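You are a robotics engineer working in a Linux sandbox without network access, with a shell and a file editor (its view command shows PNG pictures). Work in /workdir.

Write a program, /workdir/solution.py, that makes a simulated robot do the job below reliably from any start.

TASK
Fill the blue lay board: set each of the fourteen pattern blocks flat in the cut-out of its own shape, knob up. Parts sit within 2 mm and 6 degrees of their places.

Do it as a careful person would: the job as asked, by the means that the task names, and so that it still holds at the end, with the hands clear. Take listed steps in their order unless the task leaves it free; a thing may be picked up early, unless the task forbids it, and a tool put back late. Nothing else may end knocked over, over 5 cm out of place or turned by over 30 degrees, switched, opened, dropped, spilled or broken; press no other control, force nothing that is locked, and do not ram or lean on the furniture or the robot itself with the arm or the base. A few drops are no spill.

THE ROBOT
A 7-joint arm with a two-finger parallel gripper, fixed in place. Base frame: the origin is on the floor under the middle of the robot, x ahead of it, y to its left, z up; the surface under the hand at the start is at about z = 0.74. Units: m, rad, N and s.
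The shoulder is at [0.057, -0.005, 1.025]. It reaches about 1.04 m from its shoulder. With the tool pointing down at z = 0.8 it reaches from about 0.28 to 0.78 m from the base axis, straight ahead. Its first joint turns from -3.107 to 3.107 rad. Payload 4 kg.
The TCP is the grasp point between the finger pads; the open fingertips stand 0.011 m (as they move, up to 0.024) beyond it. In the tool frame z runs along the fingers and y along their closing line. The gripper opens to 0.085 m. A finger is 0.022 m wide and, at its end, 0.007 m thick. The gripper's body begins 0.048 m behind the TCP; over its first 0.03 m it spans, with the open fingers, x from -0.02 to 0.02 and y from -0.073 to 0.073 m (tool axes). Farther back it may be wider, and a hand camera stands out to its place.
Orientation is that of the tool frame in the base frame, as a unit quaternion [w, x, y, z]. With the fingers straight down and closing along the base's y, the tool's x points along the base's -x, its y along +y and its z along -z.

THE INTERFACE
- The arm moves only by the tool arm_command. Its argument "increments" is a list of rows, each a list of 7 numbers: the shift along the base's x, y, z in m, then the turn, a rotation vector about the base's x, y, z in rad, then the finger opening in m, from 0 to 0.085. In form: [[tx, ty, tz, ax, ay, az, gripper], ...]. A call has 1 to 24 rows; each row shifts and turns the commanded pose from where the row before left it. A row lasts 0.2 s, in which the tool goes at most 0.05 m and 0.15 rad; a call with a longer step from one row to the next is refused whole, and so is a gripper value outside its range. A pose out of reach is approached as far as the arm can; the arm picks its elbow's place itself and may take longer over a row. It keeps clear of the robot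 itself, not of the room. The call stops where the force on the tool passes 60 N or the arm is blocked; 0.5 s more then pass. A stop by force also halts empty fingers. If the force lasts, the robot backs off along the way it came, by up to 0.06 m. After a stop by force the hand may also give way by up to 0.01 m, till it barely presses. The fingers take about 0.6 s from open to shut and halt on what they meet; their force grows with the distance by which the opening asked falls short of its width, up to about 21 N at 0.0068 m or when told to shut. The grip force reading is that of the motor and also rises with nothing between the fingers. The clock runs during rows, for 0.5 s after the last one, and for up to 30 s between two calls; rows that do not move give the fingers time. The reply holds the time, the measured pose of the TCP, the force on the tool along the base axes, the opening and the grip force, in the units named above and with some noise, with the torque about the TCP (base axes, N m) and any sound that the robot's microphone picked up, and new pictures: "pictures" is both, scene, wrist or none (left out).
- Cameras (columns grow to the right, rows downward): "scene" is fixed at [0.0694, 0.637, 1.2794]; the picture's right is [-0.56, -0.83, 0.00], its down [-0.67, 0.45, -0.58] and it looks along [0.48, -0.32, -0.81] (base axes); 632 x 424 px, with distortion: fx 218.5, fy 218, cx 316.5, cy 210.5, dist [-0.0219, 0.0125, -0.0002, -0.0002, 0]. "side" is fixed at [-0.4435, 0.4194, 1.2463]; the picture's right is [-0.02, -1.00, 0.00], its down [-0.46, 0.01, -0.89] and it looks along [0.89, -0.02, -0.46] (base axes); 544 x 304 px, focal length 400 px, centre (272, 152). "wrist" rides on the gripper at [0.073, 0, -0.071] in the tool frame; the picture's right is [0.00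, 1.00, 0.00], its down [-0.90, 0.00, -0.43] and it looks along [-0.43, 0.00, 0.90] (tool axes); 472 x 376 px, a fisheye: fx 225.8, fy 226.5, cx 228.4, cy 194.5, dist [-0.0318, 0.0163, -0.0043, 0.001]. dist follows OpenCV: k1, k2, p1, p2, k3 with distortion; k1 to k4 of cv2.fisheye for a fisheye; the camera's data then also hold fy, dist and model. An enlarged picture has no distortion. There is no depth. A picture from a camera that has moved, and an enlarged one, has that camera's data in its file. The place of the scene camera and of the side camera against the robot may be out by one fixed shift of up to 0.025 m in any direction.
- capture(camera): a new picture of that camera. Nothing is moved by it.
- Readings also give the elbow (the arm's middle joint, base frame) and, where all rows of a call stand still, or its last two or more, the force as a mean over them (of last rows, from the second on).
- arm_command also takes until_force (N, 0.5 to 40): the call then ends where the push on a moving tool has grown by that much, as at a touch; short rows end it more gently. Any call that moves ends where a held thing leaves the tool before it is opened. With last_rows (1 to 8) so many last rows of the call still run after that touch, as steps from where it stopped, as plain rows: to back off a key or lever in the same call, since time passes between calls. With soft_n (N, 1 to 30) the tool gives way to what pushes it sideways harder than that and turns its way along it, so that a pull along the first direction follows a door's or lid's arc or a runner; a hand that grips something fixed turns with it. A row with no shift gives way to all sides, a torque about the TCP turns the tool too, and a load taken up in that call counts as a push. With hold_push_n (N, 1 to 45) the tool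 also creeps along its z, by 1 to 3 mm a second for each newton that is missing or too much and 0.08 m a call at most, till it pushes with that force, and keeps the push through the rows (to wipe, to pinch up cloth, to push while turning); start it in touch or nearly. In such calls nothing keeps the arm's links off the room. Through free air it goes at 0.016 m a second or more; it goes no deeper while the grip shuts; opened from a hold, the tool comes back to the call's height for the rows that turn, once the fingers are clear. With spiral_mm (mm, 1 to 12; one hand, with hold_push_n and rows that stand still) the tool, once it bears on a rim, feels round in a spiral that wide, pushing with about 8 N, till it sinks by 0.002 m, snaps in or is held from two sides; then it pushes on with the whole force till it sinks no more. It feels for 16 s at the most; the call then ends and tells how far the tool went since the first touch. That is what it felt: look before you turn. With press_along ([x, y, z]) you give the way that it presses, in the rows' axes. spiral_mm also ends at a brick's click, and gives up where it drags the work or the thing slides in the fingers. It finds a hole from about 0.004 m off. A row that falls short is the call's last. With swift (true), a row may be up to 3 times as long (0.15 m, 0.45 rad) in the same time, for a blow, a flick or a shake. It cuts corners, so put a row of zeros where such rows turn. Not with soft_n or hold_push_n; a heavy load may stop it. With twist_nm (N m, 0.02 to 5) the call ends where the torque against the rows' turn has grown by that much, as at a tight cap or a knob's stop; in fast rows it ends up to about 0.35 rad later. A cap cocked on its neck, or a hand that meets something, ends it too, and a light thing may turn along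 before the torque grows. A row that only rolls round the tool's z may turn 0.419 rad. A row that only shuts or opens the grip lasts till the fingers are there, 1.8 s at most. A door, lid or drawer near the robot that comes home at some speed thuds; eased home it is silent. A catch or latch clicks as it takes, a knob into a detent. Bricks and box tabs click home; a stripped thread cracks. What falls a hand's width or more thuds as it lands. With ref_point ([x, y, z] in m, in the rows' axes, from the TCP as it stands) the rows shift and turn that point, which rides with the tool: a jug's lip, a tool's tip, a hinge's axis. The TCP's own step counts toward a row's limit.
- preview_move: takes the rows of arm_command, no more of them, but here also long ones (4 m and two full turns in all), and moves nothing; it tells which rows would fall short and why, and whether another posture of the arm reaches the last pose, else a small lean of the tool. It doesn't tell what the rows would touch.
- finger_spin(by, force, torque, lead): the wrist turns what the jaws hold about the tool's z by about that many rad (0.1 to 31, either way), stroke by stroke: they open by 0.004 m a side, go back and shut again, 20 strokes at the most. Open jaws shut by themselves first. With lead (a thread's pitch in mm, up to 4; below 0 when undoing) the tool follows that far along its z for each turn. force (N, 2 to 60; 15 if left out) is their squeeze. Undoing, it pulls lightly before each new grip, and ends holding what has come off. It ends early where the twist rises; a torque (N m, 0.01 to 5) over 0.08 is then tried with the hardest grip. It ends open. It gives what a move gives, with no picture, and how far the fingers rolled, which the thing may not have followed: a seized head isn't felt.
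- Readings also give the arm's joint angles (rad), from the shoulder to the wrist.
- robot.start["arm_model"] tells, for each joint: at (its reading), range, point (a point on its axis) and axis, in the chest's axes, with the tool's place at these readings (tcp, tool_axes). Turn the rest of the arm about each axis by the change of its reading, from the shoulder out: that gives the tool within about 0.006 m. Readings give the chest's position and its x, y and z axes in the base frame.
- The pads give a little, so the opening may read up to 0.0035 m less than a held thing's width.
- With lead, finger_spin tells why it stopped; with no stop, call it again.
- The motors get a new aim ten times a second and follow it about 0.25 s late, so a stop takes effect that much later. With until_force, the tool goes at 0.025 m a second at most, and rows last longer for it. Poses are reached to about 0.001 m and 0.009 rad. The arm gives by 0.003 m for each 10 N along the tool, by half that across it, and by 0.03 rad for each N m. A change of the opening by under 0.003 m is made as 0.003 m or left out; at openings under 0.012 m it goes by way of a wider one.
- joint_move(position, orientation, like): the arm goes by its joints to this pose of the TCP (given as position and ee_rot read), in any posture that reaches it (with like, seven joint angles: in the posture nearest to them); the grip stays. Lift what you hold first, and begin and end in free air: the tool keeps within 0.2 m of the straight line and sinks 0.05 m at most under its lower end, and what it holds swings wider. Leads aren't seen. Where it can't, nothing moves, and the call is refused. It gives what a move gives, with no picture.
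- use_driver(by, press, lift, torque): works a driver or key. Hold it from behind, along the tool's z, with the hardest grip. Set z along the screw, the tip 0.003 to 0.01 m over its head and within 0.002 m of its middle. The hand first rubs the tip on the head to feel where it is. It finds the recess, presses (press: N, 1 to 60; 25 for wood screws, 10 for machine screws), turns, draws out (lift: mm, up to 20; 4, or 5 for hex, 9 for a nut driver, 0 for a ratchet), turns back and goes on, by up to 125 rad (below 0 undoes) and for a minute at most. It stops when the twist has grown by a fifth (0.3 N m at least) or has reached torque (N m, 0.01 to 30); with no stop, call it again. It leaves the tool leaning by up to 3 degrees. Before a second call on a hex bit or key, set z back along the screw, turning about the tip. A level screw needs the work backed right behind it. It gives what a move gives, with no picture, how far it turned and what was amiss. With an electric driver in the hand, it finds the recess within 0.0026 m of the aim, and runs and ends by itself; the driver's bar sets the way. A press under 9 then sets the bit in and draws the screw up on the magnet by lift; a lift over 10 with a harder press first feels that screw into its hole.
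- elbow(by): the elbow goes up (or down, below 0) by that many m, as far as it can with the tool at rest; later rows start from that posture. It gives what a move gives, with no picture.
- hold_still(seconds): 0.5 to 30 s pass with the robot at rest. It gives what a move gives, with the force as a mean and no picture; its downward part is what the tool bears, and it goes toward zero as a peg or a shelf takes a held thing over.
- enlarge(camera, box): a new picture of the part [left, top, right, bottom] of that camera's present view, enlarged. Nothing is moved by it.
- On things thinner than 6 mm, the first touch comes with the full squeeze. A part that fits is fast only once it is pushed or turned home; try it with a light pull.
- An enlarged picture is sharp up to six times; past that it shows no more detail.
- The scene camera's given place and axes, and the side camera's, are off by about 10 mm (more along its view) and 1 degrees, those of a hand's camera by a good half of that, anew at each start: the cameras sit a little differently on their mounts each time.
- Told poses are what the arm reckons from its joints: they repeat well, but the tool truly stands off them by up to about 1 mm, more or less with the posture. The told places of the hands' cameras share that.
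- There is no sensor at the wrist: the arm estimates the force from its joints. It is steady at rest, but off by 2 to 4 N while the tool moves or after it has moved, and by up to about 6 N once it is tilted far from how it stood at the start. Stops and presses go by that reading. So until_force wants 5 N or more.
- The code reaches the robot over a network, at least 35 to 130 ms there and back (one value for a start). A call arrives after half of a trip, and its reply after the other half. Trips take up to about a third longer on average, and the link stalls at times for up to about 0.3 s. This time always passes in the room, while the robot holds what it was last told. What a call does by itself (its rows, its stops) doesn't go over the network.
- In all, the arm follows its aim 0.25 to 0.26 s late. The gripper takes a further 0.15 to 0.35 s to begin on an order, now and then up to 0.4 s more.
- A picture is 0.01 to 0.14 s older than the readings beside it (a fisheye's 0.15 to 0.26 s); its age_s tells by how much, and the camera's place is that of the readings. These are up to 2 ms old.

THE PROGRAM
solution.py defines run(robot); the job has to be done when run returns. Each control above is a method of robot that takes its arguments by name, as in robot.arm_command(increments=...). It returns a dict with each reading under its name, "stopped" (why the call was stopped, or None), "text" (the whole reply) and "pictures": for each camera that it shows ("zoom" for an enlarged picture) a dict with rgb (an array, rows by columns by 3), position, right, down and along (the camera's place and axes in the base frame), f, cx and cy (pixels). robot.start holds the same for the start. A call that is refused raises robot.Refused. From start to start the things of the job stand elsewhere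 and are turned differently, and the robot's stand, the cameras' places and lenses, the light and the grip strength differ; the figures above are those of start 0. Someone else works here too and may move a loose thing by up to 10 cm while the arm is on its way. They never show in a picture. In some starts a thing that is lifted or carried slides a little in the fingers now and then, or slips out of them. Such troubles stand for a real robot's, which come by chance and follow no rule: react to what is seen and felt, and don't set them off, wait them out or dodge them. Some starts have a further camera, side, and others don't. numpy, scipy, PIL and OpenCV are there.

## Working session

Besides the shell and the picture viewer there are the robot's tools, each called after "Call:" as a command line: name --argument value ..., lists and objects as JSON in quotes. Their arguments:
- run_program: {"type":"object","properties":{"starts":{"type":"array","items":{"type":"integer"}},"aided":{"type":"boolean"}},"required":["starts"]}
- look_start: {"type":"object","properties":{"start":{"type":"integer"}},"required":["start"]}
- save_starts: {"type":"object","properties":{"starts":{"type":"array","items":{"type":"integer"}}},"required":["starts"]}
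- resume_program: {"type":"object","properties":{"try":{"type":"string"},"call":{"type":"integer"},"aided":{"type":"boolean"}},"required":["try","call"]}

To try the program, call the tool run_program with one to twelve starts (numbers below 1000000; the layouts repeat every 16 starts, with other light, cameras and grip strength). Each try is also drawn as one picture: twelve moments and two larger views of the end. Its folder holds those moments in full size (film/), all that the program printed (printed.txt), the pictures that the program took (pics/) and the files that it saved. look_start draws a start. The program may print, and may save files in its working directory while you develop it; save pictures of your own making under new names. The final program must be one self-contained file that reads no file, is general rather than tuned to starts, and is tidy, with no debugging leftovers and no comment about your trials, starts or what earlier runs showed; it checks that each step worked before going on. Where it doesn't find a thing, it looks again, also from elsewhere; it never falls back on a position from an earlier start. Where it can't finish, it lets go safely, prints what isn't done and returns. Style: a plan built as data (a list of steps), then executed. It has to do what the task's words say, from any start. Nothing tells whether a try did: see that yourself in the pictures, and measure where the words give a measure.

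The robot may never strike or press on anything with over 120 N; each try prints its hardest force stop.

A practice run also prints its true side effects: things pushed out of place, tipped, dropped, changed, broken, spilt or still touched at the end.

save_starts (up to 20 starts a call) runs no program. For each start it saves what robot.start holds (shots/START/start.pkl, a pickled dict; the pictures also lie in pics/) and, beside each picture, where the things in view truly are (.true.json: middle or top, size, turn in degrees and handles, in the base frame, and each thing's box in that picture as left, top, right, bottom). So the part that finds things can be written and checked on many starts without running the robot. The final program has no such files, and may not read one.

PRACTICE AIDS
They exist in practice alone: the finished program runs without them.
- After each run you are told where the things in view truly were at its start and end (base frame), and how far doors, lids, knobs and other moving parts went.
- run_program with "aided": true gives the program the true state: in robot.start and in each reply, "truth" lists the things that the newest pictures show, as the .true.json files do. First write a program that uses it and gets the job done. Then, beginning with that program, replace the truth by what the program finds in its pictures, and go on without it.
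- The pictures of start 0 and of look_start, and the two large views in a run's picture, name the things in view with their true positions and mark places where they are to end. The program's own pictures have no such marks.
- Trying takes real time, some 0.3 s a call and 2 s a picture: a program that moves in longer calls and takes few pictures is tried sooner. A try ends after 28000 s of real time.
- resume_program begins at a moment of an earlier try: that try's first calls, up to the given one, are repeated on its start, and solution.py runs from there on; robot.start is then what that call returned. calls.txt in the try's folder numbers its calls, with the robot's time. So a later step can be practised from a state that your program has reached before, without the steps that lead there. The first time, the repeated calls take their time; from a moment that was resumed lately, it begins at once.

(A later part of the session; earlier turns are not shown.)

```bash
cd /workdir && cat src/d_board.py src/e_block.py
```

```text
# ---------------------------------------------------------------- the board

def spot_board(view):
    """The board's frame (y away from the robot), roughly, or None."""
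    patch = Patch(flat((0.4, 0.0), BOARD_Z), 600, 0.003)
    colours = view.colours(patch.points)
    red, blue = is_red(colours), is_blue(colours)
    mask = cv2.morphologyEx((red | blue).astype(np.uint8), cv2.MORPH_CLOSE, np.ones((5, 5)))
    mask = ndimage.binary_fill_holes(mask).astype(np.uint8)
    count, labels = cv2.connectedComponents(cv2.morphologyEx(mask, cv2.MORPH_OPEN, np.ones((5, 5))))
    for label in range(1, count):
        region = labels == label
        if (red | is_pale_wood(colours))[region].mean() < 0.25 or blue[region].mean() < 0.03:
            continue
        middle, sides, angle = cv2.minAreaRect(patch.points[region][:, :2].astype(np.float32))
        if np.all(np.abs(np.sort(sides)[::-1] / (2 * BOARD_HALF) - 1) < 0.25):
            yaw = np.radians(angle) + (np.pi / 2 if sides[0] < sides[1] else 0)
            away = np.dot(middle, (-np.sin(yaw), np.cos(yaw))) > 0
            return flat(middle, BOARD_Z, yaw if away else yaw + np.pi)
    return None


def trace_rim(view, outline, reach):
    """An outline on the board's top, moved onto the rim that the picture shows."""
    points, normals = at_height(outline.points, BOARD_Z), at_height(outline.normals, 0)
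    offset, found = find_rim(view, points, normals, (0, 0, 1), reach)
    if found.mean() < 0.8:
        return None
    return Outline((outline.points + offset[:, None] * outline.normals)[found])


def find_cutouts(view):
    """Outlines of the empty cut-outs that an undistorted picture shows whole."""
    colours = cv2.GaussianBlur(view.rgb, (0, 0), 0.7)
    blue, red = colours[..., 2] > colours[..., 0], is_red(colours)
    count, labels = cv2.connectedComponents((~blue).astype(np.uint8), connectivity=4)
    outlines = []
    for label in np.flatnonzero(np.bincount(labels.ravel())[1:] > 100) + 1:
        region = labels == label
        edge = max(cv2.findContours(region.astype(np.uint8), cv2.RETR_EXTERNAL,
                                    cv2.CHAIN_APPROX_NONE)[0], key=len)[:, 0].astype(float)
        if red[region].mean() > 0.4 and view.shows(edge, 4).all():
            edge = ndimage.gaussian_filter1d(edge, 1.2, axis=0, mode="wrap")
            outlines.append(trace_rim(view, Outline(view.on_level(edge, BOARD_Z)), 0.0005))
    return [outline for outline in outlines if outline and 4e-4 < outline.area < 0.01]


def pair_up(points, reference):
    """For each point, the number of its counterpart in a shifted copy of the set."""
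    tree = cKDTree(reference)
    shifts = (reference[None] - points[:, None]).reshape(-1, 2)
    shift = min(shifts, key=lambda s: np.minimum(tree.query(points + s)[0], 0.015).sum())
    return tree.query(points + shift)[1]


def calibrate(views):
    """The camera's mount error from views of the whole board from several sides.

    Each view's pose is corrected too, as the arm stands a little off its
    readings.  Returns the mount and the remaining error in pixels.
    """
    count, give = len(views), np.array([0.0007] * 3 + [0.0015] * 3)
    unknown = None
    for _ in range(2):
        middles = [np.array([outline.middle for outline in find_cutouts(view)]) for view in views]
        if unknown is None:
            reference = max(middles, key=len)
            unknown = np.r_[np.zeros(6 + 6 * count), reference.ravel()]
        numbers = [pair_up(points, reference) for points in middles]
        pixels = [view.project(at_height(points, BOARD_Z)) for view, points in zip(views, middles)]

        def costs(unknown):
            mount, sways = unknown[:6], unknown[6:6 + 6 * count].reshape(count, 6)
            places = at_height(unknown[6 + 6 * count:].reshape(-1, 2), BOARD_Z)
            misses = [view.project(places[number], view.told @ nudge(mount + sway)) - seen
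                      for view, sway, number, seen in zip(views, sways, numbers, pixels)]
            return np.r_[np.vstack(misses).ravel() / 0.08, (sways / give).ravel(), mount / 0.015]

        unknown = least_squares(costs, unknown, x_scale=1e-3, loss="soft_l1", f_scale=3).x
        for view, sway in zip(views, unknown[6:6 + 6 * count].reshape(count, 6)):
            view.pose = view.told @ nudge(unknown[:6] + sway)
    error = 0.08 * np.sqrt(np.mean(costs(unknown)[:-6 - 6 * count] ** 2))
    return nudge(unknown[:6]), error



def tiles(outlines):
    """Groups of neighbouring outlines, each small enough for one sharp picture: (numbers, points)."""
    groups = []
    for number in np.argsort([-outline.area for outline in outlines]):
        points = (outlines[number].points + 0.006 * outlines[number].normals)[::6]
        sizes = [cv2.minEnclosingCircle(np.vstack([others, points]).astype(np.float32))[1] for _, others in groups]
        if sizes and min(sizes) < 0.085:
            numbers, others = groups.pop(np.argmin(sizes))
            groups.append((numbers + [number], np.vstack([others, points])))
        else:
            groups.append(([number], points))
    return [(numbers, at_height(points, BOARD_Z)) for numbers, points in groups]


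def sharpen(outline, views):
    """An outline traced again in the sharpest picture that holds it whole."""
    points = at_height(outline.points, BOARD_Z)
    for view in sorted(views, key=lambda view: -view.focal[0]):
        if view.shows(view.project(points), 7).all():
            for reach in (0.001, 0.0003):
                outline = trace_rim(view, outline, reach) or outline
            break
    return outline


# ---------------------------------------------------------------- the blocks

# How far a block may be off a guess: three shifts and three turns.
LYING = np.array([0.004, 0.004, 0.001, 0.003, 0.003, 0.1])
IN_HAND = np.array([0.003, 0.003, 0.002, 0.015, 0.015, 0.1])
ANYHOW = np.array([0.005, 0.005, 0.008, 0.15, 0.15, 0.1])


class Cutout:
    """A cut-out and the block that fits it; the block's frame lies on its top face."""

    def __init__(self, outline):
        self.rim, self.rim_normals = (part[::2] for part in outline.inset(0))
        shape = Outline(outline.points - outline.middle)
        self.seam, self.seam_normals = shape.inset(SEAM)
        self.edge = shape.inset(PLAY)[0]
        self.radius = np.linalg.norm(self.edge, axis=1).max()
        self.seat = flat(outline.middle, SEATED_Z)
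        self.knob = None    # its foot, in the block's frame
        self.rest = None    # the block's pose once it is in
        self.failures = 0

    def misfit(self, pose, seat):
        """How far the block's edge is from its place at most, seen from above."""
        return np.linalg.norm(carry(np.linalg.inv(seat) @ pose, self.edge)[:, :2] - self.edge, axis=1).max()

    def proud(self, pose, seat):
        """How far the block's edge stands above its place at most."""
        return carry(np.linalg.inv(seat) @ pose, self.edge)[:, 2].max()

    def knob_slices(self, pose, margin=0.0):
        """Circles that make up the knob of the block at a pose."""
        return [carry(pose, at_height(self.knob + ring(KNOB_RADIUS + margin), z))
                for z in np.linspace(0, KNOB_HEIGHT, 6)]

    def pattern(self, patch, yaw):
        """What the block, turned by yaw in the middle of a patch, looks like to `cues`."""
        inside = patch.draw(carry(flat((0, 0), 0, yaw), self.edge[::3])[:, :2])
        around = cv2.dilate(inside, np.ones((7, 7))) - inside
        border = inside - cv2.erode(inside, np.ones((7, 7)))
        line = np.zeros_like(inside)
        columns, rows = np.round(carry(flat((0, 0), 0, yaw), self.seam)[:, :2] / patch.pitch).astype(int).T
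        line[rows + patch.cells // 2, columns + patch.cells // 2] = 1
        return np.array([(inside / inside.sum() + border / border.sum() - around / around.sum()) / 4,
                         line / line.sum()])


@dataclass
class Block:
    """A block as seen: the cut-out of its shape, its pose and the share of its seam found."""
    cutout: Cutout
    pose: np.ndarray
    score: float

    @property
    def edge(self):
        return carry(self.pose, self.cutout.edge)


def cues(view):
    """Two images: pale wood (1, elsewhere -1, 0 if hidden), and nearness to a seam line."""
    smooth = cv2.GaussianBlur(view.rgb, (0, 0), 0.7)
    lineless = cv2.morphologyEx(smooth, cv2.MORPH_CLOSE, np.ones((5, 5)))
    wood = is_pale_wood(lineless)
    hidden = is_dark_wood(lineless) | (view.covered > 0)
    lines = np.clip((1 - smooth.sum(axis=-1) / (lineless.sum(axis=-1) + 1) - 0.03) / 0.05, 0, 1)
    lines *= cv2.erode((wood & ~hidden).astype(np.uint8), np.ones((3, 3)))
    lines = cv2.GaussianBlur(cv2.dilate(lines, np.ones((5, 5))), (0, 0), 2.0)
    return np.dstack([np.where(wood, 1, np.where(hidden, 0, -1)), lines]).astype(np.float32)


def rough_poses(view, planes, cutouts, yaws, span):
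    """Likely poses of blocks of these shapes on these planes, best first: (cut-out, pose).

    `span` limits how far from a plane's origin a block's middle may lie.
    """
    image = cues(view)
    patches = [Patch(plane, 160, 0.00125) for plane in planes]
    spectra = fft.rfft2([np.moveaxis(view.sample(image, patch.points), -1, 0) for patch in patches])
    grid = Patch(np.eye(4), 160, 0.00125)
    near = np.linalg.norm(grid.points, axis=-1) <= span
    matches = []
    for cutout in cutouts:
        for yaw in yaws:
            kernel = np.conj(fft.rfft2(fft.ifftshift(cutout.pattern(grid, yaw), axes=(1, 2))))
            scores = fft.irfft2((spectra * kernel).sum(axis=1))[:, near]
            for number in np.argsort(-scores.max(axis=1))[:3]:
                cell = scores[number].argmax()
                matches.append((scores[number, cell], cutout, planes[number] @ flat(grid.points[near][cell], 0, yaw)))
    taken = []
    for _, cutout, pose in sorted(matches, key=lambda match: -match[0]):
        edge = carry(pose, cutout.edge[::8])
        if all(other is not cutout or np.abs(edge - there).max() > 0.008 for other, there in taken):
            taken.append((cutout, edge))
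            yield cutout, pose


def fit_block(view, cutout, pose, slack, reaches=(0.003, 0.002, 0.001, 0.0005)):
    pose, seen = fit_curves(view, pose, [(cutout.seam, cutout.seam_normals, find_seam)], slack, reaches)
    hidden = 0
    if cutout.knob is not None:
        hidden = view.mask(cutout.knob_slices(pose))
    shown = view.sees(carry(pose, cutout.seam), hidden)
    return Block(cutout, pose, seen[shown].sum() / max(shown.sum(), 0.2 * len(seen)))


def match_block(view, planes, cutouts, slack, yaws=np.arange(72) * np.pi / 36, span=0.05):
    """The likeliest blocks near these planes, best first."""
    blocks = [fit_block(view, cutout, pose, slack, (0.003, 0.003, 0.002, 0.001, 0.0005))
              for cutout, pose in islice(rough_poses(view, planes, cutouts, yaws, span), 8)]
    return sorted(blocks, key=lambda block: -block.score)


def find_knob(view, block):
    """The foot of a block's knob in the block's frame, or None."""
    patch = Patch(block.pose, 400, 0.0004)
    dark = is_dark_wood(view.colours(patch.points)).astype(np.float32)
    room = cv2.erode(patch.draw(block.cutout.edge), np.ones((21, 21))) > 0
    eye = carry(np.linalg.inv(block.pose), view.pose[:3, 3])
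    knob, small = np.zeros(2), Patch(block.pose, 241, patch.pitch)
    for _ in range(3):
        stretch = eye[2] / (eye[2] - KNOB_HEIGHT)
        top = (knob + ring(KNOB_RADIUS) - eye[:2]) * stretch + eye[:2] - knob
        inside = small.draw(cv2.convexHull(np.vstack([ring(KNOB_RADIUS), top]).astype(np.float32))[:, 0])
        around = cv2.dilate(inside, np.ones((9, 9))) - inside
        scores = cv2.filter2D(dark, -1, inside / inside.sum() - 0.5 * around / around.sum())
        row, column = np.unravel_index(np.where(room, scores, -9).argmax(), scores.shape)
        knob = patch.local((column, row))
    return knob if scores[row, column] > 0.45 else None


def find_loose(view, bench, seated):
    """Signs of blocks on the bench, but for the seated ones, (cut-out, pose): (distance, place)."""
    patch = Patch(flat(view.pose[:2, 3], LYING_Z + 0.004), 400, 0.0015)
    colours = view.colours(patch.points)
    local = carry(np.linalg.inv(bench), patch.points)[..., :2]
    on_bench = np.all(np.abs(local) < BENCH_HALF + (-0.015, 0.005), axis=-1)
    tops = view.mask(carry(pose, 1.15 * cutout.edge) for cutout, pose in seated)
    knobs = view.mask(circle for cutout, pose in seated for circle in cutout.knob_slices(pose, 0.004))
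    signs = np.zeros(on_bench.shape, np.uint8)
    for test, known, width, longest in ((is_pale_wood, tops, 3, 0.3), (is_dark_wood, knobs, 6, 0.045)):
        found = test(colours) & on_bench & (view.sample(known | view.covered, patch.points) == 0)
        found = ndimage.binary_opening(found, np.ones((width, width)))
        _, labels, boxes, _ = cv2.connectedComponentsWithStats(found.astype(np.uint8))
        likely = (boxes[:, 2:4].max(axis=1) * patch.pitch < longest) & (boxes[:, 4] * patch.pitch ** 2 > 1e-4)
        signs |= found & likely[labels]
    count, labels = cv2.connectedComponents(cv2.dilate(signs, np.ones((5, 5))))
    places = [patch.points[(labels == label) & (signs > 0)][:, :2].mean(axis=0) for label in range(1, count)]
    return [(np.linalg.norm(place - view.pose[:2, 3]), place) for place in places]
```

```bash
cd /workdir && cat src/f_arm.py src/h_plan.py; cat dbg.py an.py lg.py
```

```text
# ---------------------------------------------------------------- the arm

class Trouble(Exception):
    """A step did not work out."""


DOWN = np.diag([-1.0, 1.0, -1.0])   # the tool pointing down, camera towards -x
FINGERTIP = 0.024                   # beyond the TCP, on a knob
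FINGER_HALF_WIDTH = 0.011
WRIST = 0.310                       # behind the TCP
ARM_REACH = 0.712                   # from shoulder to wrist, elbow still a little bent
INNER_REACH = 0.285                 # of the wrist from the base's axis
WALL_GAP = 0.012
CLEAR_Z = SEATED_Z + KNOB_HEIGHT + 0.012    # fingertips and load stay above this on their way
FINGER = [(FINGERTIP, 0.007), (0.015, 0.007), (0.013, 0.012),   # z and thickness there
          (-0.018, 0.014), (-0.026, 0.032), (-0.045, 0.045)]
HAND = np.array([                   # balls that cover the hand: x, y, z and radius, tool frame
    [0, 0.016, 0.012, 0.015], [0, -0.016, 0.012, 0.015],
    [0, 0.030, -0.025, 0.018], [0, -0.030, -0.025, 0.018],
    [0, 0.054, -0.060, 0.020], [0, -0.054, -0.060, 0.020],
    [0, 0, -0.120, 0.043], [0, 0, -0.200, 0.046], [0, 0, -WRIST, 0.075],
    [-0.042, 0.008, -0.115, 0.022], [-0.042, -0.008, -0.115, 0.022],
    [0.060, 0.025, -0.150, 0.026], [0.060, -0.025, -0.150, 0.026],
    [0.087, 0, -0.092, 0.027]])


def finger_slices(opening):
    """Cross-sections of the two fingers, four corners each, in the tool frame."""
    return np.array([[at_height(rectangle((0.010, thickness / 2)) + (0, side * (opening + thickness) / 2), z)
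                      for z, thickness in FINGER] for side in (1, -1)])


def tool_pose(position, yaw, lean=0.0):
    """The tool looking along `yaw`, its wrist leant forward about the closing line."""
    return frame(position, turn((0, 0, yaw)) @ turn((0, lean, 0)) @ DOWN)


def to_posture(pose):
    """Position, lean about the base's x and y, and yaw."""
    lean = np.cross((0, 0, -1), pose[:3, 2]) / np.sinc(tilt(pose) / np.pi)
    return np.r_[pose[:3, 3], lean[:2], heading(turn(-lean) @ pose[:3, :3] @ DOWN)]


def to_pose(posture):
    return frame(posture[:3], turn((*posture[3:5], 0)) @ turn((0, 0, posture[5])) @ DOWN)


class Arm:
    """Motion that keeps off the wall, and the hand camera."""

    def __init__(self, robot):
        self.robot = robot
        self.note(robot.start)
        self.lens = View(robot.start["pictures"]["wrist"])
        self.bracket = np.linalg.inv(self.pose) @ self.lens.told
        self.mount, self.tint = np.eye(4), None
        self.shoulder = np.add(robot.start["chest position"], robot.start["arm_model"]["point"][1])
        self.opening = min(self.width, 0.085)
        self.bench = None
        self.load = np.zeros((0, 3))    # outline of the held block, tool frame

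    def note(self, reply):
        w, x, y, z = reply["ee_rot"]
        self.pose = frame(reply["position"], Rotation.from_quat((x, y, z, w)).as_matrix())
        self.width, self.roll = reply["opening"], reply["joint angles"][6]
        return reply

    def wall_excess(self, pose):
        """How much too close to the wall the hand or its load would be."""
        if self.bench is None:
            return -np.inf
        local = np.linalg.inv(self.bench) @ pose
        far = np.r_[carry(local, HAND[:, :3])[:, 1] + HAND[:, 3], carry(local, self.load)[:, 1]]
        return far.max() - (BENCH_HALF[1] - WALL_GAP)

    def reach_excess(self, pose):
        return np.linalg.norm(carry(pose, (0, 0, -WRIST)) - self.shoulder) - ARM_REACH

    def inner_excess(self, pose):
        return INNER_REACH - np.linalg.norm(carry(pose, (0, 0, -WRIST))[:2])

    def excess(self, pose):
        return max(self.wall_excess(pose), self.reach_excess(pose), self.inner_excess(pose))

    def allows(self, pose):
        lowest = (carry(pose, HAND[4:, :3])[:, 2] - HAND[4:, 3]).min()
        return self.excess(pose) <= 0 and lowest > CLEAR_Z - 0.005

    def aloft(self, pose):
        """The pose raised, where needed, until fingertips and load clear all knobs."""
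        points = np.vstack([finger_slices(self.opening)[:, 0].reshape(-1, 3) + (0, 0, 0.006), self.load])
        return raised(pose, max(CLEAR_Z - carry(pose, points)[:, 2].min(), 0))

    def within_bounds(self, pose):
        """The pose shifted sideways until it is in reach and clear of the wall."""
        pose = pose.copy()
        for _ in range(6):
            outward = (pose[:3, 3] - self.shoulder)[:2]
            outward *= (max(self.inner_excess(pose) + 0.02, 0) - max(self.reach_excess(pose), 0)) / np.linalg.norm(outward)
            pose[:2, 3] += outward
            if self.wall_excess(pose) > 0:
                pose[:2, 3] -= self.wall_excess(pose) * self.bench[:2, 1]
        return pose

    def swing(self, start, end):
        """How far the arm turns about its base between two positions."""
        (x0, y0), (x1, y1) = start[:2] - self.shoulder[:2], end[:2] - self.shoulder[:2]
        return wrap(np.arctan2(y1, x1) - np.arctan2(y0, x0))

    def roll_at(self, pose):
        """Roughly the last joint's angle at a pose."""
        here, there = to_posture(self.pose), to_posture(pose)
        return wrap(self.roll + there[5] - here[5] - self.swing(here, there))

    def routes(self, start, roll, poses):
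        """Ways through the poses, as postures: the wrist may turn either way round."""
        if not poses:
            yield [start]
            return
        end = to_posture(poses[0])
        short = wrap(end[5] - start[5])
        after = roll + short - self.swing(start, end)
        for lap in sorted((0, -2 * np.pi, 2 * np.pi), key=lambda lap: abs(after + lap) + 0.05 * abs(lap)):
            if abs(after + lap) < 4.0:
                posture = np.r_[end[:5], start[5] + short + lap]
                for rest in self.routes(posture, after + lap, poses[1:]):
                    yield [start] + rest

    def rows(self, start, end, shift=0.04, angle=0.12):
        """Rows from one posture to another, bowing away from the wall where needed."""
        postures = np.linspace(start, end, 121)
        excess = np.array([self.wall_excess(to_pose(posture)) for posture in postures])
        if excess.max() > 0:
            allowed = np.linspace(max(excess[0], 0), max(excess[-1], 0), len(postures))
            postures[:, :2] -= np.outer(np.maximum(excess - allowed, 0), self.bench[:2, 1])
        steps = np.diff(postures, axis=0)
        effort = np.r_[0, np.cumsum(np.maximum(np.linalg.norm(steps[:, :3], axis=1) / shift,
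                                               np.linalg.norm(steps[:, 3:], axis=1) / angle) + 1e-6)]
        marks = np.linspace(0, effort[-1], int(np.ceil(effort[-1])) + 1)
        poses = [to_pose(np.array([np.interp(mark, effort, part) for part in postures.T])) for mark in marks]
        return [[*(b[:3, 3] - a[:3, 3]).tolist(),
                 *Rotation.from_matrix(b[:3, :3] @ a[:3, :3].T).as_rotvec().tolist(), self.opening]
                for a, b in zip(poses, poses[1:])]

    def route(self, poses):
        """A way through the poses that the arm can go, or None."""
        for route in self.routes(to_posture(self.pose), self.roll, poses):
            rows = [row for a, b in zip(route, route[1:]) for row in self.rows(a, b, 0.3, 0.9)]
            try:
                if "would fall short" not in self.robot.preview_move(increments=rows):
                    return route
            except self.robot.Refused:
                continue
        return None

    def first_reachable(self, options):
        """The first of several series of poses that the arm can go through, or None."""
        return next((poses for poses in islice(options, 30) if self.route(poses)), None)

    def send(self, rows, **options):
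        """Run rows; returns why they were stopped, if they were."""
        for first in range(0, len(rows), 24):
            reply = self.note(self.robot.arm_command(increments=rows[first:first + 24], **options))
            if len(self.load) and self.width < KNOB_RADIUS:
                raise Trouble("a block slipped out of the fingers")
            if reply["stopped"]:
                return reply["stopped"]
        return None

    def rest(self, count=2):
        return [[0.0] * 6 + [self.opening]] * count

    def shift(self, pose, pace=0.04, **options):
        """A short straight move; returns why it was stopped, if it was."""
        start, end = to_posture(self.pose), to_posture(pose)
        end[5] = start[5] + wrap(end[5] - start[5])
        return self.send(self.rows(start, end, pace) + self.rest(), **options)

    def travel(self, pose):
        """A move through free air."""
        route = self.route([pose])
        if route is None:
            raise Trouble("the arm finds no way to its next pose")
        stopped = self.send(self.rows(*route) + self.rest())
        if stopped or np.linalg.norm(self.pose[:3, 3] - pose[:3, 3]) > 0.008:
            raise Trouble(f"the arm did not arrive ({stopped})")

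    def rise(self):
        pose = self.aloft(self.pose)
        if pose[2, 3] > self.pose[2, 3] + 0.002 and self.shift(pose, pace=0.02):
            raise Trouble("the hand was stopped on its way up")

    def grip(self, opening):
        self.opening = opening
        self.send(self.rest(4))

    def camera(self, pose):
        return pose @ self.bracket @ self.mount

    def view(self, picture):
        view = View(picture, self.mount, self.tint)
        for finger in carry(self.pose, finger_slices(self.width)):
            for pair in zip(finger, finger[1:]):
                pixels = np.round(view.project(np.vstack(pair))).astype(np.int32)
                cv2.fillPoly(view.covered, [cv2.convexHull(pixels)], 1)
        return view

    def picture(self):
        return self.view(self.robot.capture(camera="wrist")["pictures"]["wrist"])

    def close_up(self, points):
        """An enlarged, undistorted picture that just holds the given points."""
        lens, camera = self.lens, self.camera(self.pose)
        rays = carry(np.linalg.inv(camera), points)
        rays = rays[:, :2] / np.maximum(rays[:, 2:], 0.02)
        wanted = np.array([rays.min(axis=0), rays.max(axis=0)])
        pixels = lens.project(points, camera)
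        box = np.array([pixels.min(axis=0), pixels.max(axis=0)])
        matrix = np.array([[lens.focal[0], 0, lens.centre[0]], [0, lens.focal[1], lens.centre[1]], [0, 0, 1]])
        for _ in range(12):     # the picture is cut round the box's undistorted outline
            box = np.clip(box, [[0, 0], [20, 20]], [lens.size - 20, lens.size])
            box[1] = np.maximum(box[1], box[0] + 20)
            grid = np.stack(np.meshgrid(*np.linspace(box[0], box[1], 5).T), axis=-1).reshape(1, -1, 2)
            got = cv2.fisheye.undistortPoints(grid, matrix, np.array(lens.dist))[0]
            asked = box.copy()
            box += 0.6 * lens.focal * (np.arctan(wanted) - np.arctan([got.min(axis=0), got.max(axis=0)]))
        asked = np.clip(asked + [[-3], [4]], 0, lens.size)
        reply = self.robot.enlarge(camera="wrist", box=asked.astype(int).ravel().tolist())
        return self.view(reply["pictures"]["zoom"])



# ---------------------------------------------------------------- the plan

MAX_PLANS = 120
MAX_SEARCHES = 4        # in a row that turn up nothing


@dataclass
class Step:
    action: Callable
    arguments: tuple = ()


def make_plan(job):
    """The steps that are left, as far as they can be told from what is known now."""
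    may_search = job.searches < MAX_SEARCHES
    if not job.cutouts:
        return [Step(job.find_board), Step(job.read_board), Step(job.survey)] if may_search else []
    if job.wanted and job.spots:
        return [step for spot in job.spots[:len(job.wanted)] for step in (
            Step(job.identify, (spot,)),
            Step(job.bring_near),
            Step(job.pick),
            Step(job.bring_over),
            Step(job.insert),
            Step(job.let_go),
            Step(job.check))]
    if job.wanted and may_search:
        return [Step(job.follow_board), Step(job.survey)]
    if not job.inspected and job.searches < MAX_SEARCHES + 2:
        return [Step(job.follow_board), Step(job.inspect)]
    return []


def execute(robot, plan):
    """Run the steps until one fails; returns whether all of them worked."""
    for step in plan:
        try:
            step.action(*step.arguments)
        except (Trouble, robot.Refused) as trouble:
            print(f"{step.action.__name__}: {trouble}")
            trace("TROUBLE", step.action.__name__, trouble)
            return False
    return True


def run(robot):
    job = Job(robot)
    for _ in range(MAX_PLANS):
        plan = make_plan(job)
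        if not plan:
            break
        if not execute(robot, plan):
            execute(robot, [Step(job.recover)])
    execute(robot, [Step(job.park)])
    if not job.cutouts:
        print("Not done: the board could not be read, and no block was moved.")
    elif job.missing:
        places = [np.round((job.moved @ cutout.seat)[:2, 3], 3).tolist() for cutout in job.missing]
        print(f"Not done: no block lies flat in the cut-outs at {places}.")
    else:
        print(f"All {BLOCK_COUNT} blocks lie in their cut-outs.")


# ---- development logging (not part of the final program)
import pickle as _pickle, traceback as _tb, time as _time
np.set_printoptions(precision=2, suppress=True, linewidth=200)
_run = run
_out = None
_calls = []
def trace(*words):
    print("%3d" % len(_calls), *[np.round(w, 4).tolist() if isinstance(w, np.ndarray) and np.abs(w).max() < 1.0 and words[0] in ("identify", "fetch", "bench") else w for w in words], file=_out, flush=True)
class _Spy:
    def __init__(self, robot):
        self._r = robot; self.start = robot.start; self.Refused = robot.Refused
    def __getattr__(self, name):
        def call(**kw):
            try:
                r = getattr(self._r, name)(**kw)
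            except self._r.Refused as e:
                _calls.append((name, kw, "refused " + str(e))); trace("REFUSED", name, str(e)[:200]); raise
            _calls.append((name, kw, {k: v for k, v in r.items() if k != "pictures"} | {"pictures": {c: dict(p, rgb=cv2.imencode(".png", p["rgb"])[1]) for c, p in r.get("pictures", {}).items()}}))
            if r.get("stopped") and "until_force" not in kw: trace("STOPPED", r["stopped"])
            extra = [k for k in r if "sound" in k or "heard" in k]
            if extra: trace("SOUND", {k: r[k] for k in extra})
            return r
        return call
def run(robot):
    global _out
    _out = open("out.txt", "w"); t0 = _time.time()
    try:
        _run(_Spy(robot))
    except Exception:
        _tb.print_exc(file=_out); _tb.print_exc()
    finally:
        _pickle.dump((robot.start, _calls), open("log.pkl", "wb")); trace("real s", round(_time.time() - t0), "cpu", round(_time.process_time())); _out.close()
import sys,glob,re,numpy as np
for d in sorted(sum([glob.glob(f'runs/{a}*') for a in sys.argv[1:]],[])):
    try: L=open(d+'/out.txt').read().split('\n')
    except Exception: continue
    J=np.array([[float(x) for x in m.groups()] for l in L if (m:=re.search(r'judge \d+ (\S+) misfit (\S+) proud (\S+)',l))]).reshape(-1,3)
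    H=[float(m[1]) for l in L if (m:=re.search(r'held (\S+)',l)) and 'knob' in l]
    I=[float(m[1]) for l in L if (m:=re.search(r'identify \[.*?\] \d+ (\S+)',l))]
    c=lambda w:sum(w in l for l in L)
    print(d[5:],'| ov',[int(l.split()[-1]) for l in L if ' overview ' in l],'| spots',[int(l.split()[2]) for l in L if ' spots ' in l],'| lowered',c(' lowered'),'rim',c(' lowered')-c('lowered None'),'fetch',c(' fetch '),'weak',c(' weak'),'hid',c('board hidden'),
      '| judge n%d s>%.2f m<%.2f p %.1f..%.1f'%(len(J),J[:,0].min(),J[:,1].max(),J[:,2].min(),J[:,2].max()) if len(J) else '', '| held>%.2f'%min(H,default=0),'id',sorted(I)[:3], [l for l in L if 'real s' in l][-1:] )
    for l in L:
        if any(w in l for w in ('TROUBLE','REFUSED','Error','SOUND')) or ('STOPPED' in l and 'left the tool' not in l): print('    ',l[:170])
import pickle, cv2, numpy as np
def load(run):
    start, calls = pickle.load(open(f'runs/{run}/log.pkl','rb'))
    return start, calls
def pic(calls, i):
    """picture dict of call number i (1-based, as in out.txt)"""
    r = calls[i-1][2]
    p = dict(next(iter(r['pictures'].values())))
    p['rgb'] = cv2.imdecode(p['rgb'], cv2.IMREAD_UNCHANGED)
    return p
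def bgr(calls,i): return pic(calls,i)['rgb'][...,::-1].copy()
```

```bash
cd /workdir && cat src/g_job.py
```

```text
# ---------------------------------------------------------------- the job

LOOK_Z = 0.855          # TCP height for a close look
SURVEY_Z = 0.930        # and for one over the bench
OPEN = 0.085
APPROACH_OPENING = 0.028
RELEASE_OPENING = 0.022
HOVER = 0.002           # of a block's underside over the board, for lining up
TOUCH = 8.0             # N
MAX_FAILURES = 8        # with one block
YAWS = np.arange(24) * np.pi / 12
LEANS = np.radians([0, -10, 10, -15, 15, -20, 20, -25, 25, -30, 30, 35, 40, 45])
BOARD_SLACK = np.array([0.0015, 0.0015, 0.0007, 0.003, 0.003, 0.006])
FLUSH = np.array([0.002, 0.002, 0.0001, 0.001, 0.001, 0.05])


def trace(*words):
    pass


def grasp_pose(block, yaw, lean):
    """The tool on the knob, the fingertips just clear of the block's top."""
    tips = 0.0025 + FINGER_HALF_WIDTH * abs(np.sin(lean))
    pose = block.pose @ tool_pose((*block.cutout.knob, 0.013), yaw - heading(block.pose), lean)
    return pose @ frame((0, 0, (0.013 - tips) / np.cos(lean) - FINGERTIP))


def backed_off(block, pose, distance):
    """A pose shifted along the block's knob."""
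    return frame(distance * block.pose[:3, 2]) @ pose


def askew_planes(place):
    """Planes in which a block may lie that rests on an edge or on other blocks."""
    tilts = np.vstack([(0, 0), ring(0.21, 6), ring(0.42, 12), ring(0.63, 16)])
    return [frame((*place, LYING_Z + height), turn((*lean, 0)))
            for height in np.arange(0.004, 0.045, 0.008) for lean in tilts]


class Job:
    """What is known of the scene, and the steps that plans are made of."""

    def __init__(self, robot):
        self.robot, self.arm = robot, Arm(robot)
        self.cutouts, self.tiles = [], []
        self.board = None           # the board's frame when it was read
        self.moved = np.eye(4)      # how it has moved since
        self.nearby = np.eye(4)     # the same, as last seen round the cut-out at hand
        self.litter = []            # places of loose things on the bench
        self.spots = []             # those of them that are still to be visited
        self.hints = []             # places where a block was left or lost
        self.balked = []            # grasps in which the fingers met something
        self.block = None           # the block being dealt with
        self.grasp = None           # how it is to be taken
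        self.hold = None            # its pose in the tool frame while it is held
        self.searches = 0           # since the last block was found
        self.inspected = False

    @property
    def missing(self):
        return [cutout for cutout in self.cutouts if cutout.rest is None]

    @property
    def filled(self):
        return [cutout for cutout in self.cutouts if cutout.rest is not None]

    @property
    def wanted(self):
        return [cutout for cutout in self.missing if cutout.failures < MAX_FAILURES]

    def on_board(self, place, margin=0.0):
        local = carry(np.linalg.inv(self.moved @ self.board), at_height(place[:2], BOARD_Z))
        return np.all(np.abs(local[:2]) < BOARD_HALF + margin)

    # ----- looking

    def look_at(self, points, z):
        """Take the camera, with the TCP at height z, to where it sees the points well."""
        arm, middle = self.arm, points.mean(axis=0)
        options = []
        for yaw in YAWS:
            pose = tool_pose((*middle[:2], z), yaw)
            camera = arm.camera(pose)
            ahead = 0.15 * (camera[2, 3] - middle[2]) * np.array([np.cos(yaw), np.sin(yaw)])
            pose[:2, 3] += middle[:2] - ahead - camera[:2, 3]
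            pose = arm.within_bounds(pose)
            camera = arm.camera(pose)
            pixels = arm.lens.project(points, camera)
            hidden = ~arm.lens.shows(pixels, 5) | (pixels[:, 1] > arm.lens.centre[1] + 45)
            roll = arm.roll_at(pose)
            cost = 3 * hidden.mean() + 6 * np.linalg.norm(camera[:2, 3] - middle[:2]) \
                + 0.1 * abs(roll - arm.roll) + max(abs(roll) - 2.3, 0)
            options.append((cost, [pose]))
        poses = arm.first_reachable(by_cost(options))
        if poses is None:
            raise Trouble("a place is out of the camera's reach")
        arm.rise()
        arm.travel(poses[0])

    def find_board(self):
        """Find the board, and with it the bench and the wall, in any camera."""
        arm = self.arm
        self.searches += 1
        if arm.bench is None:
            arm.bench = next((bench for bench in map(spot_board, self.wide_views()) if bench is not None), None)
        if arm.bench is None:
            raise Trouble("the board is nowhere to be seen")

    def wide_views(self):
        """The pictures of the start, then new ones with the arm swung round its base."""
        pictures = self.robot.start["pictures"]
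        yield from (View(pictures[camera]) for camera in ("wrist", "scene", "side") if camera in pictures)
        arm = self.arm
        for bearing in np.radians([0, 45, 90, -45, -90]):
            arm.travel(tool_pose((0.42 * np.cos(bearing), 0.42 * np.sin(bearing), 1.05), bearing))
            yield arm.picture()
            yield View(self.robot.capture(camera="scene")["pictures"]["scene"])

    def stations(self):
        """Tool poses that show the whole board from several sides."""
        arm = self.arm
        facing = heading(arm.bench) + np.pi / 2 + 0.2 * (self.searches - 1)
        poses = []
        for quarter, place in ((0, (0, -0.045, 0.27)), (1, (0.06, 0.05, 0.31)), (2, (0.05, 0.045, 0.27)),
                               (3, (-0.06, -0.07, 0.31)), (2, (-0.07, 0, 0.30))):
            pose = tool_pose((0, 0, 0), facing + quarter * np.pi / 2)
            pose[:3, 3] = carry(arm.bench, place) - arm.camera(pose)[:3, 3]
            pose = arm.within_bounds(pose)
            roll = arm.roll_at(pose)
            pose[:3, :3] = turn((0, 0, np.clip(roll, -2.6, 2.6) - roll)) @ pose[:3, :3]
            poses.append(arm.within_bounds(pose))
        return sorted(poses, key=lambda pose: abs(arm.roll_at(pose) - np.sign(arm.roll) * np.pi))

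    def read_board(self):
        """Trace the cut-outs, and learn from them how the hand camera is mounted."""
        arm, board = self.arm, self.arm.bench
        views, overview, details = [], None, []
        for pose in self.stations():
            if not arm.route([pose]):
                continue
            arm.travel(pose)
            if not views:
                seen = spot_board(arm.picture())
                board = board if seen is None else seen
            view = arm.close_up(carry(board, rectangle(BOARD_HALF + 0.005)))
            outlines = find_cutouts(view)
            trace("overview", len(outlines))
            if len(outlines) >= 8:
                views.append(view)
            if len(outlines) == BLOCK_COUNT and overview is None:
                overview = view
                details = [arm.close_up(at_height(outline.points + 0.008 * outline.normals, BOARD_Z))
                           for outline in outlines]
        if len(views) < 3 or overview is None:
            raise Trouble("the board could not be read")
        mount, error = calibrate(views)
        trace("mount", mount[:3, 3] * 1e3, Rotation.from_matrix(mount[:3, :3]).as_rotvec() * 1e3, error)
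        for view in details:
            view.pose = view.told @ np.linalg.inv(overview.told) @ overview.pose
        outlines = [sharpen(outline, details) for outline in find_cutouts(overview)]
        if error > 0.5 or len(outlines) != BLOCK_COUNT:
            raise Trouble("the views of the board disagree")
        seen = spot_board(overview)
        self.board = board if seen is None else seen
        trace("bench", self.board[:2, 3], heading(self.board), arm.bench[:2, 3], heading(arm.bench))
        if np.abs(carry(np.linalg.inv(arm.bench) @ self.board, rectangle(BOARD_HALF))[:, :2]
                  - rectangle(BOARD_HALF)).max() < 0.06:
            arm.bench = self.board
        arm.mount, arm.tint, self.searches = mount, np.median([view.tint for view in views], axis=0), 0
        self.cutouts, self.tiles = [Cutout(outline) for outline in outlines], tiles(outlines)

    def follow_board(self):
        """Look whether the board still lies where it did, and follow it if not."""
        arm, corners = self.arm, carry(self.board, rectangle(BOARD_HALF))
        arm.opening = OPEN
        self.look_at(carry(self.moved, corners), SURVEY_Z + 0.03)
        seen = spot_board(arm.picture())
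        if seen is None:
            return
        moved = seen @ np.linalg.inv(self.board)
        trace("follow", moved[:2, 3], np.abs(carry(moved, corners) - carry(self.moved, corners)).max())
        if np.abs(carry(moved, corners) - carry(self.moved, corners)).max() > 0.003:
            self.nearby = moved
            self.fit_board(arm.close_up(carry(moved, corners)), [], (0.005, 0.003, 0.001), 4 * BOARD_SLACK)
            board = self.nearby @ self.board
            self.moved = flat(board[:2, 3], BOARD_Z, heading(board)) @ np.linalg.inv(self.board)

    def survey(self):
        """Look over the whole bench for loose blocks, each time from other places."""
        arm = self.arm
        self.searches += 1
        arm.opening = OPEN
        side = np.sign(carry(np.linalg.inv(arm.bench), arm.pose[:3, 3])[0]) or 1
        seated = [(cutout, self.moved @ cutout.rest) for cutout in self.filled]
        sightings = []
        for along in side * np.linspace(0.42, -0.42, 4 + min(self.searches, 4)):
            self.look_at(carry(arm.bench, rectangle((0.1, 0.2)) + (along, 0)), SURVEY_Z)
            rim = Outline(rectangle((0.18, BENCH_HALF[1])) + (along, 0), 0.04).points
            sightings += find_loose(arm.close_up(carry(raised(arm.bench, LYING_Z - BOARD_Z), rim)), arm.bench, seated)
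        self.litter = spread_out(by_cost(sighting for sighting in sightings if sighting[0] < 0.32), 0.04)
        facing = heading(arm.bench) + np.pi / 2
        self.spots = sorted(spread_out(self.litter + self.hints, 0.03), key=lambda spot: (
            not self.on_board(spot, 0.01), not arm.allows(tool_pose((*spot, LYING_Z + FINGERTIP), facing))))
        self.hints = []
        trace("spots", len(self.spots), np.round(self.spots, 3).tolist())

    def identify(self, spot):
        """Find shape, pose and knob of the block at a spot."""
        arm, self.block = self.arm, None
        self.spots = [other for other in self.spots if other is not spot]
        far = arm.reach_excess(tool_pose((*spot, LOOK_Z), 0)) > 0.03
        arm.opening = OPEN if far else APPROACH_OPENING
        level = BOARD_Z + THICKNESS if self.on_board(spot) else LYING_Z
        points = at_height(spot + ring(0.075), level)
        self.look_at(points, LOOK_Z)
        view = arm.close_up(points)
        for cutout in self.filled:
            seam = np.round(view.project(carry(self.moved @ cutout.rest, cutout.seam))).astype(np.int32)
            cv2.polylines(view.covered, [seam], True, 1, 7)
        block = self.loose_block(view, [flat(spot, level)], ANYHOW if self.on_board(spot, 0.02) else LYING)
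        if block is None or block.score < 0.85:
            block = self.loose_block(view, askew_planes(spot) + [flat(spot, level)], ANYHOW)
        trace("identify", spot, *(() if block is None else (self.cutouts.index(block.cutout), round(block.score, 2), block.pose[:3, 3], round(np.degrees(tilt(block.pose)), 1))))
        if block is None or block.score < 0.7:
            raise Trouble("no block where one was expected")
        if block.cutout.knob is None:
            block.cutout.knob = find_knob(view, block)
        if block.cutout.knob is None:
            raise Trouble("a block shows no knob")
        self.block, self.searches = block, 0

    def loose_block(self, view, planes, slack):
        """The best match of a wanted shape that is not a block in its cut-out."""
        for block in match_block(view, planes, self.wanted, slack):
            if all(np.linalg.norm((self.moved @ cutout.rest - block.pose)[:3, 3]) > 0.005 for cutout in self.filled):
                return block
        return None

    def fit_board(self, view, blocks, reaches=(0.003, 0.001, 0.0005), slack=BOARD_SLACK):
        """Bring `nearby` up to date from empty rims and from the blocks that are in."""
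        edges = [block.edge for block in blocks]
        over_blocks = view.mask(edges + [edge - (0, 0, THICKNESS) for edge in edges])
        over_rims = over_blocks | view.mask(carry(self.nearby @ cutout.rest, cutout.edge) for cutout in self.filled)
        curves = []
        for cutout in self.cutouts:
            if cutout.rest is None:
                points, normals = at_height(cutout.rim, BOARD_Z), cutout.rim_normals
                hidden, finder = over_rims, find_rim
            else:
                points, normals = carry(cutout.rest, cutout.seam[::2]), cutout.seam_normals[::2] @ cutout.rest[:2, :2].T
                hidden, finder = over_blocks, find_seam
            free = view.sees(carry(self.nearby, points), hidden)
            if free.sum() >= 8:
                curves.append((points[free], normals[free], finder))
        if sum(len(points) for points, _, _ in curves) < 40:
            trace("  board hidden")
            return
        origin = frame(np.vstack([points for points, _, _ in curves]).mean(axis=0))
        curves = [(points - origin[:3, 3], normals, finder) for points, normals, finder in curves]
        pose, seen = fit_curves(view, self.nearby @ origin, curves, slack, reaches)
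        trace("  board", int(seen.sum()), len(seen), (pose[:3, 3] - origin[:3, 3]) * 1e3, Rotation.from_matrix(pose[:3, :3]).as_rotvec() * 1e3)
        if seen.sum() > max(30, 0.35 * len(seen)):
            self.nearby = pose @ np.linalg.inv(origin)
        elif len(seen) > 120:
            raise Trouble("the board is not where it was")

    # ----- taking a block

    def awkwardness(self, pose):
        """A cost for open fingers that come near the board or a knob, and for a wrist near its stop."""
        knobs = [carry(self.moved @ cutout.rest, (*cutout.knob, KNOB_HEIGHT)) for cutout in self.filled]
        knobs = carry(np.linalg.inv(pose), np.reshape(knobs, (-1, 3)))
        on_knob = np.all(np.c_[np.abs(knobs[:, :2]), knobs[:, 2]] < (0.019, 0.036, FINGERTIP + 0.003), axis=1).any()
        tips = carry(pose, finger_slices(APPROACH_OPENING + 0.008)[:, 0].reshape(-1, 3))
        on_board = any(tip[2] < BOARD_Z + 0.001 and self.on_board(tip, 0.002) for tip in tips)
        balked = sum(np.linalg.norm(pose[:3, 3] - other[:3, 3]) < 0.01 and abs(pose[:3, 1] @ other[:3, 1]) > 0.85
                     for other in self.balked)
        return 5 * on_knob + 5 * on_board + 2 * balked + 3 * max(abs(self.arm.roll_at(pose)) - 2.2, 0)

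    def ways_to_seat(self):
        """Grasps along the knob, best first, each with the poses that lead to the cut-out."""
        arm, block = self.arm, self.block
        options = []
        for yaw in YAWS:
            grasp = grasp_pose(block, yaw, 0.0)
            hold = np.linalg.inv(grasp) @ block.pose
            goal = self.moved @ block.cutout.seat @ np.linalg.inv(hold)
            if arm.allows(grasp) and arm.allows(goal):
                rolling = abs(arm.roll_at(grasp) - arm.roll) + abs(arm.roll_at(goal) - arm.roll_at(grasp))
                in_view = np.mean(carry(hold, block.cutout.seam)[:, 0] > FINGER_HALF_WIDTH)
                cost = self.awkwardness(grasp) + self.awkwardness(goal) + 0.1 * rolling - 2.5 * np.sqrt(in_view)
                options.append((cost, [backed_off(block, grasp, 0.05), grasp, raised(goal, 0.04), goal]))
        return by_cost(options)

    def free_poses(self):
        """Poses for the block on free parts of the bench that are in easy reach, best first."""
        arm, block = self.arm, self.block
        here, options = block.pose[:2, 3], []
        others = [place for place in self.litter if np.linalg.norm(place - here) > 0.03]
        for along in np.arange(-0.48, 0.49, 0.03):
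            for across in np.arange(-0.12, 0.07, 0.03):
                place = carry(arm.bench, (along, across))[:2]
                if 0.40 < np.linalg.norm(place - arm.shoulder[:2]) < 0.62 \
                        and not self.on_board(place, block.cutout.radius + 0.02):
                    gap = min((np.linalg.norm(place - other) for other in others), default=1) - block.cutout.radius
                    options.append((30 * max(0.075 - gap, 0) + np.linalg.norm(place - here), place))
        return [flat(place, LYING_Z, heading(block.pose) + arm.swing(here, place) + yaw)
                for place in by_cost(options)[:3] for yaw in (0, 0.8, -0.8, 1.6, -1.6)]

    def ways_to_fetch(self):
        """Grasps with a leaning hand, best first, each with the poses that lead to a free place."""
        arm, block = self.arm, self.block
        options, rests = [], self.free_poses()
        for lean in LEANS:
            for yaw in YAWS:
                grasp = grasp_pose(block, yaw, lean)
                if arm.allows(grasp) and arm.allows(backed_off(block, grasp, 0.05)):
                    options.append((abs(lean) + 0.2 * self.awkwardness(grasp) + 3 * max(arm.excess(grasp), -0.03), grasp))
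        for grasp in by_cost(options):
            goals = [rest @ np.linalg.inv(block.pose) @ grasp for rest in rests]
            for goal in islice(filter(arm.allows, goals), 1):
                yield [backed_off(block, grasp, 0.05), grasp, raised(goal, 0.05), goal]

    def bring_near(self):
        """Choose the grasp; a block in an awkward place is first moved to a free one."""
        way = self.arm.first_reachable(self.ways_to_seat())
        if way is None:
            way = self.arm.first_reachable(self.ways_to_fetch())
            if way is None:
                raise Trouble("a block is out of reach")
            trace("fetch", np.degrees(tilt(way[1])), way[1][:3, 3], way[3][:3, 3])
            self.grasp = way[1]
            self.pick()
            self.identify(self.set_down(way[3] @ self.hold))
            way = self.arm.first_reachable(self.ways_to_seat())
        if way is None:
            raise Trouble("a block is out of reach")
        self.grasp = way[1]

    def pick(self):
        """Look once more from close by, then take the block by its knob and lift it."""
        arm, block, cutout = self.arm, self.block, self.block.cutout
        arm.opening = APPROACH_OPENING
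        arm.travel(arm.aloft(backed_off(block, self.grasp, 0.05)))
        view = arm.close_up(carry(block.pose, ring(cutout.radius + 0.012)))
        grasp = self.grasp
        if view.sees(block.edge).mean() > 0.4:
            seen = fit_block(view, cutout, block.pose, LYING if block.pose[2, 3] < LYING_Z + 0.002 else IN_HAND)
            trace("pre-grasp", round(seen.score, 2), (seen.pose[:3, 3] - block.pose[:3, 3]) * 1e3)
            if seen.score < 0.7:
                raise Trouble("a block was moved")
            grasp = frame(carry(seen.pose, cutout.knob) - carry(block.pose, cutout.knob)) @ grasp
            block.pose = seen.pose
        if arm.shift(backed_off(block, grasp, 0.022), until_force=12) or arm.shift(grasp, 0.005, until_force=10):
            self.balked.append(grasp)
            raise Trouble("the fingers met something on their way down")
        arm.grip(0.0)
        trace("grip", arm.width)
        if not 0.009 < arm.width < 0.016:
            raise Trouble("the fingers did not close on a knob")
        self.note_hold(block.pose)
        self.litter = [place for place in self.litter if np.linalg.norm(place - block.pose[:2, 3]) > 0.03]
        arm.rise()

    def note_hold(self, pose):
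        self.hold = np.linalg.inv(self.arm.pose) @ pose
        self.arm.load = carry(self.hold, at_height(self.block.cutout.edge[::8], -THICKNESS))

    def pose_for(self, goal):
        """The tool pose that brings the held block to a goal."""
        return goal @ np.linalg.inv(self.hold)

    def set_down(self, goal):
        """Carry the block to a pose on the bench and leave it there; returns its place."""
        arm = self.arm
        arm.travel(arm.aloft(self.pose_for(goal)))
        arm.shift(self.pose_for(raised(goal, -0.0005)), 0.005, until_force=TOUCH)
        place = (arm.pose @ self.hold)[:2, 3]
        self.let_go()
        self.litter.append(place)
        return place

    def let_go(self):
        arm = self.arm
        self.hold, arm.load = None, np.zeros((0, 3))
        for _ in range(3):
            arm.grip(max(RELEASE_OPENING, arm.width + 0.008) if arm.width < 0.07 else OPEN)
            if arm.width > arm.opening - 0.004:
                break
        arm.rise()

    # ----- seating it

    def bring_over(self):
        self.nearby = self.moved
        self.arm.travel(self.arm.aloft(self.pose_for(self.moved @ self.block.cutout.seat)))

    def measure(self):
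        """The held block's pose and that of its seat, from one picture."""
        arm, cutout = self.arm, self.block.cutout
        guess = arm.pose @ self.hold
        view = arm.close_up(np.vstack([carry(guess, 1.2 * cutout.edge), carry(self.nearby @ cutout.seat, ring(0.055))]))
        block = fit_block(view, cutout, guess, IN_HAND)
        if block.score < 0.85:  # it may have slid in the fingers
            trace("  weak", round(block.score, 2))
            planes = [arm.pose @ frame((0, 0, sink), turn((0, pitch, 0))) @ self.hold
                      for sink in (-0.004, 0, 0.004, 0.008) for pitch in np.arange(-3, 4) * 0.13]
            others = match_block(view, planes, [cutout], ANYHOW, np.arange(-9, 10) * np.pi / 36, 0.02)
            block = max([block] + [other for other in others if self.fits_hand(other)], key=lambda block: block.score)
        if block.score < 0.6:
            raise Trouble("a block is no longer in the hand as it was")
        self.note_hold(block.pose)
        self.fit_board(view, [block])
        seat = self.nearby @ cutout.seat
        rel = np.linalg.inv(seat) @ block.pose
        trace("  held", round(block.score, 2), rel[:3, 3] * 1e3, np.degrees(Rotation.from_matrix(rel[:3, :3]).as_rotvec()), "misfit %.2f" % (cutout.misfit(block.pose, seat) * 1e3), "knob", carry(self.hold, cutout.knob) * 1e3, "tilt %.1f" % np.degrees(tilt(self.hold)))
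        return block.pose, seat

    def fits_hand(self, block):
        """Whether a block's knob would be between the fingers."""
        middle = carry(np.linalg.inv(self.arm.pose) @ block.pose, (*block.cutout.knob, KNOB_HEIGHT / 2))
        return np.all(np.abs(middle - (0, 0, 0.02)) < (0.015, 0.004, 0.015))

    def insert(self):
        """Line the block up just over its cut-out and lower it in; again if it catches on the rim."""
        arm, cutout = self.arm, self.block.cutout
        pose, seat = self.measure()
        for _ in range(6):
            for _ in range(4):
                goal = self.pose_for(raised(seat, RECESS + HOVER))
                if arm.wall_excess(goal) > 0 or arm.shift(goal, 0.005, until_force=12):
                    raise Trouble("something is in the way over a cut-out")
                pose, seat = self.measure()
                if cutout.misfit(pose, seat) < PLAY:
                    break
            stopped = arm.shift(self.pose_for(raised(seat, -0.0003)), 0.002, until_force=TOUCH)
            trace("lowered", stopped)
            pose, seat = self.measure()
            if cutout.proud(pose, seat) < 0.0018:
                return
            arm.shift(raised(arm.pose, RECESS + HOVER), 0.005)
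        raise Trouble("a block does not go into its cut-out")

    def judge(self, view, cutout):
        """Whether a picture shows a block lying flat in its cut-out; notes just where."""
        cutout.rest = None
        block = fit_block(view, cutout, self.nearby @ cutout.seat, IN_HAND * (1, 1, 2, 3, 3, 1))
        self.fit_board(view, [block])
        seat = self.nearby @ cutout.seat
        trace("judge", self.cutouts.index(cutout), round(block.score, 2), "misfit %.2f proud %.2f" % (cutout.misfit(block.pose, seat) * 1e3, cutout.proud(block.pose, seat) * 1e3))
        if block.score > 0.7 and cutout.misfit(block.pose, seat) < 0.002 and cutout.proud(block.pose, seat) < 0.002:
            rest = np.linalg.inv(self.nearby) @ fit_block(view, cutout, seat, FLUSH, (0.0015, 0.0005)).pose
            cutout.rest = flat(rest[:2, 3], SEATED_Z, heading(rest))
        return cutout.rest is not None

    def check(self):
        """See that the block stayed in when the fingers left it."""
        cutout = self.block.cutout
        self.inspected = False
        view = self.arm.close_up(carry(self.nearby @ cutout.seat, ring(max(cutout.radius + 0.015, 0.06))))
        if not self.judge(view, cutout):
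            self.hints.append((self.nearby @ cutout.seat)[:2, 3])
            raise Trouble("a block does not lie flat in its cut-out")
        self.block = None

    def inspect(self):
        """Look at every block on the board once more."""
        self.searches += 1
        self.arm.opening = APPROACH_OPENING
        for numbers, points in self.tiles:
            self.nearby = self.moved
            self.look_at(carry(self.moved, points), LOOK_Z + 0.01)
            view = self.arm.close_up(carry(self.moved, points))
            for cutout in (self.cutouts[number] for number in numbers):
                if cutout.rest is not None and not self.judge(view, cutout):
                    cutout.failures += 1
                    self.hints.append((self.moved @ cutout.seat)[:2, 3])
        self.inspected = True

    # ----- when a step fails

    def recover(self):
        """Get the hand empty and aloft; the bench is then searched afresh."""
        arm, block = self.arm, self.block
        if block is not None:
            block.cutout.failures += 1
            self.spots = []
        if self.hold is not None:
            self.hints.append(self.get_rid_of_block())
        elif block is not None:
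            self.hints.append(block.pose[:2, 3])
        self.block = None
        if arm.opening < RELEASE_OPENING:
            self.let_go()
        arm.rise()

    def get_rid_of_block(self):
        """Put the held block on a free part of the bench, else straight down; returns its place."""
        arm = self.arm
        try:
            arm.send(arm.rest())
            arm.rise()
            goals = [self.pose_for(rest) for rest in self.free_poses()]
            way = arm.first_reachable([arm.aloft(goal), goal] for goal in goals if arm.allows(goal))
            if way is not None:
                return self.set_down(way[1] @ self.hold)
        except Trouble as trouble:
            print(f"while putting a block aside: {trouble}")
        place = (arm.pose @ self.hold)[:2, 3] if self.hold is not None else arm.pose[:2, 3]
        if self.hold is not None and arm.width > KNOB_RADIUS:
            drop, arm.load = carry(arm.pose, arm.load)[:, 2].min() - BENCH_Z, np.zeros((0, 3))
            arm.shift(raised(arm.pose, -drop), 0.005, until_force=TOUCH)
        self.let_go()
        return place

    def park(self):
        arm = self.arm
        arm.rise()
        arm.opening = OPEN
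        pose = arm.within_bounds(raised(arm.pose, max(SURVEY_Z + 0.03 - arm.pose[2, 3], 0)))
        arm.travel(pose)
```

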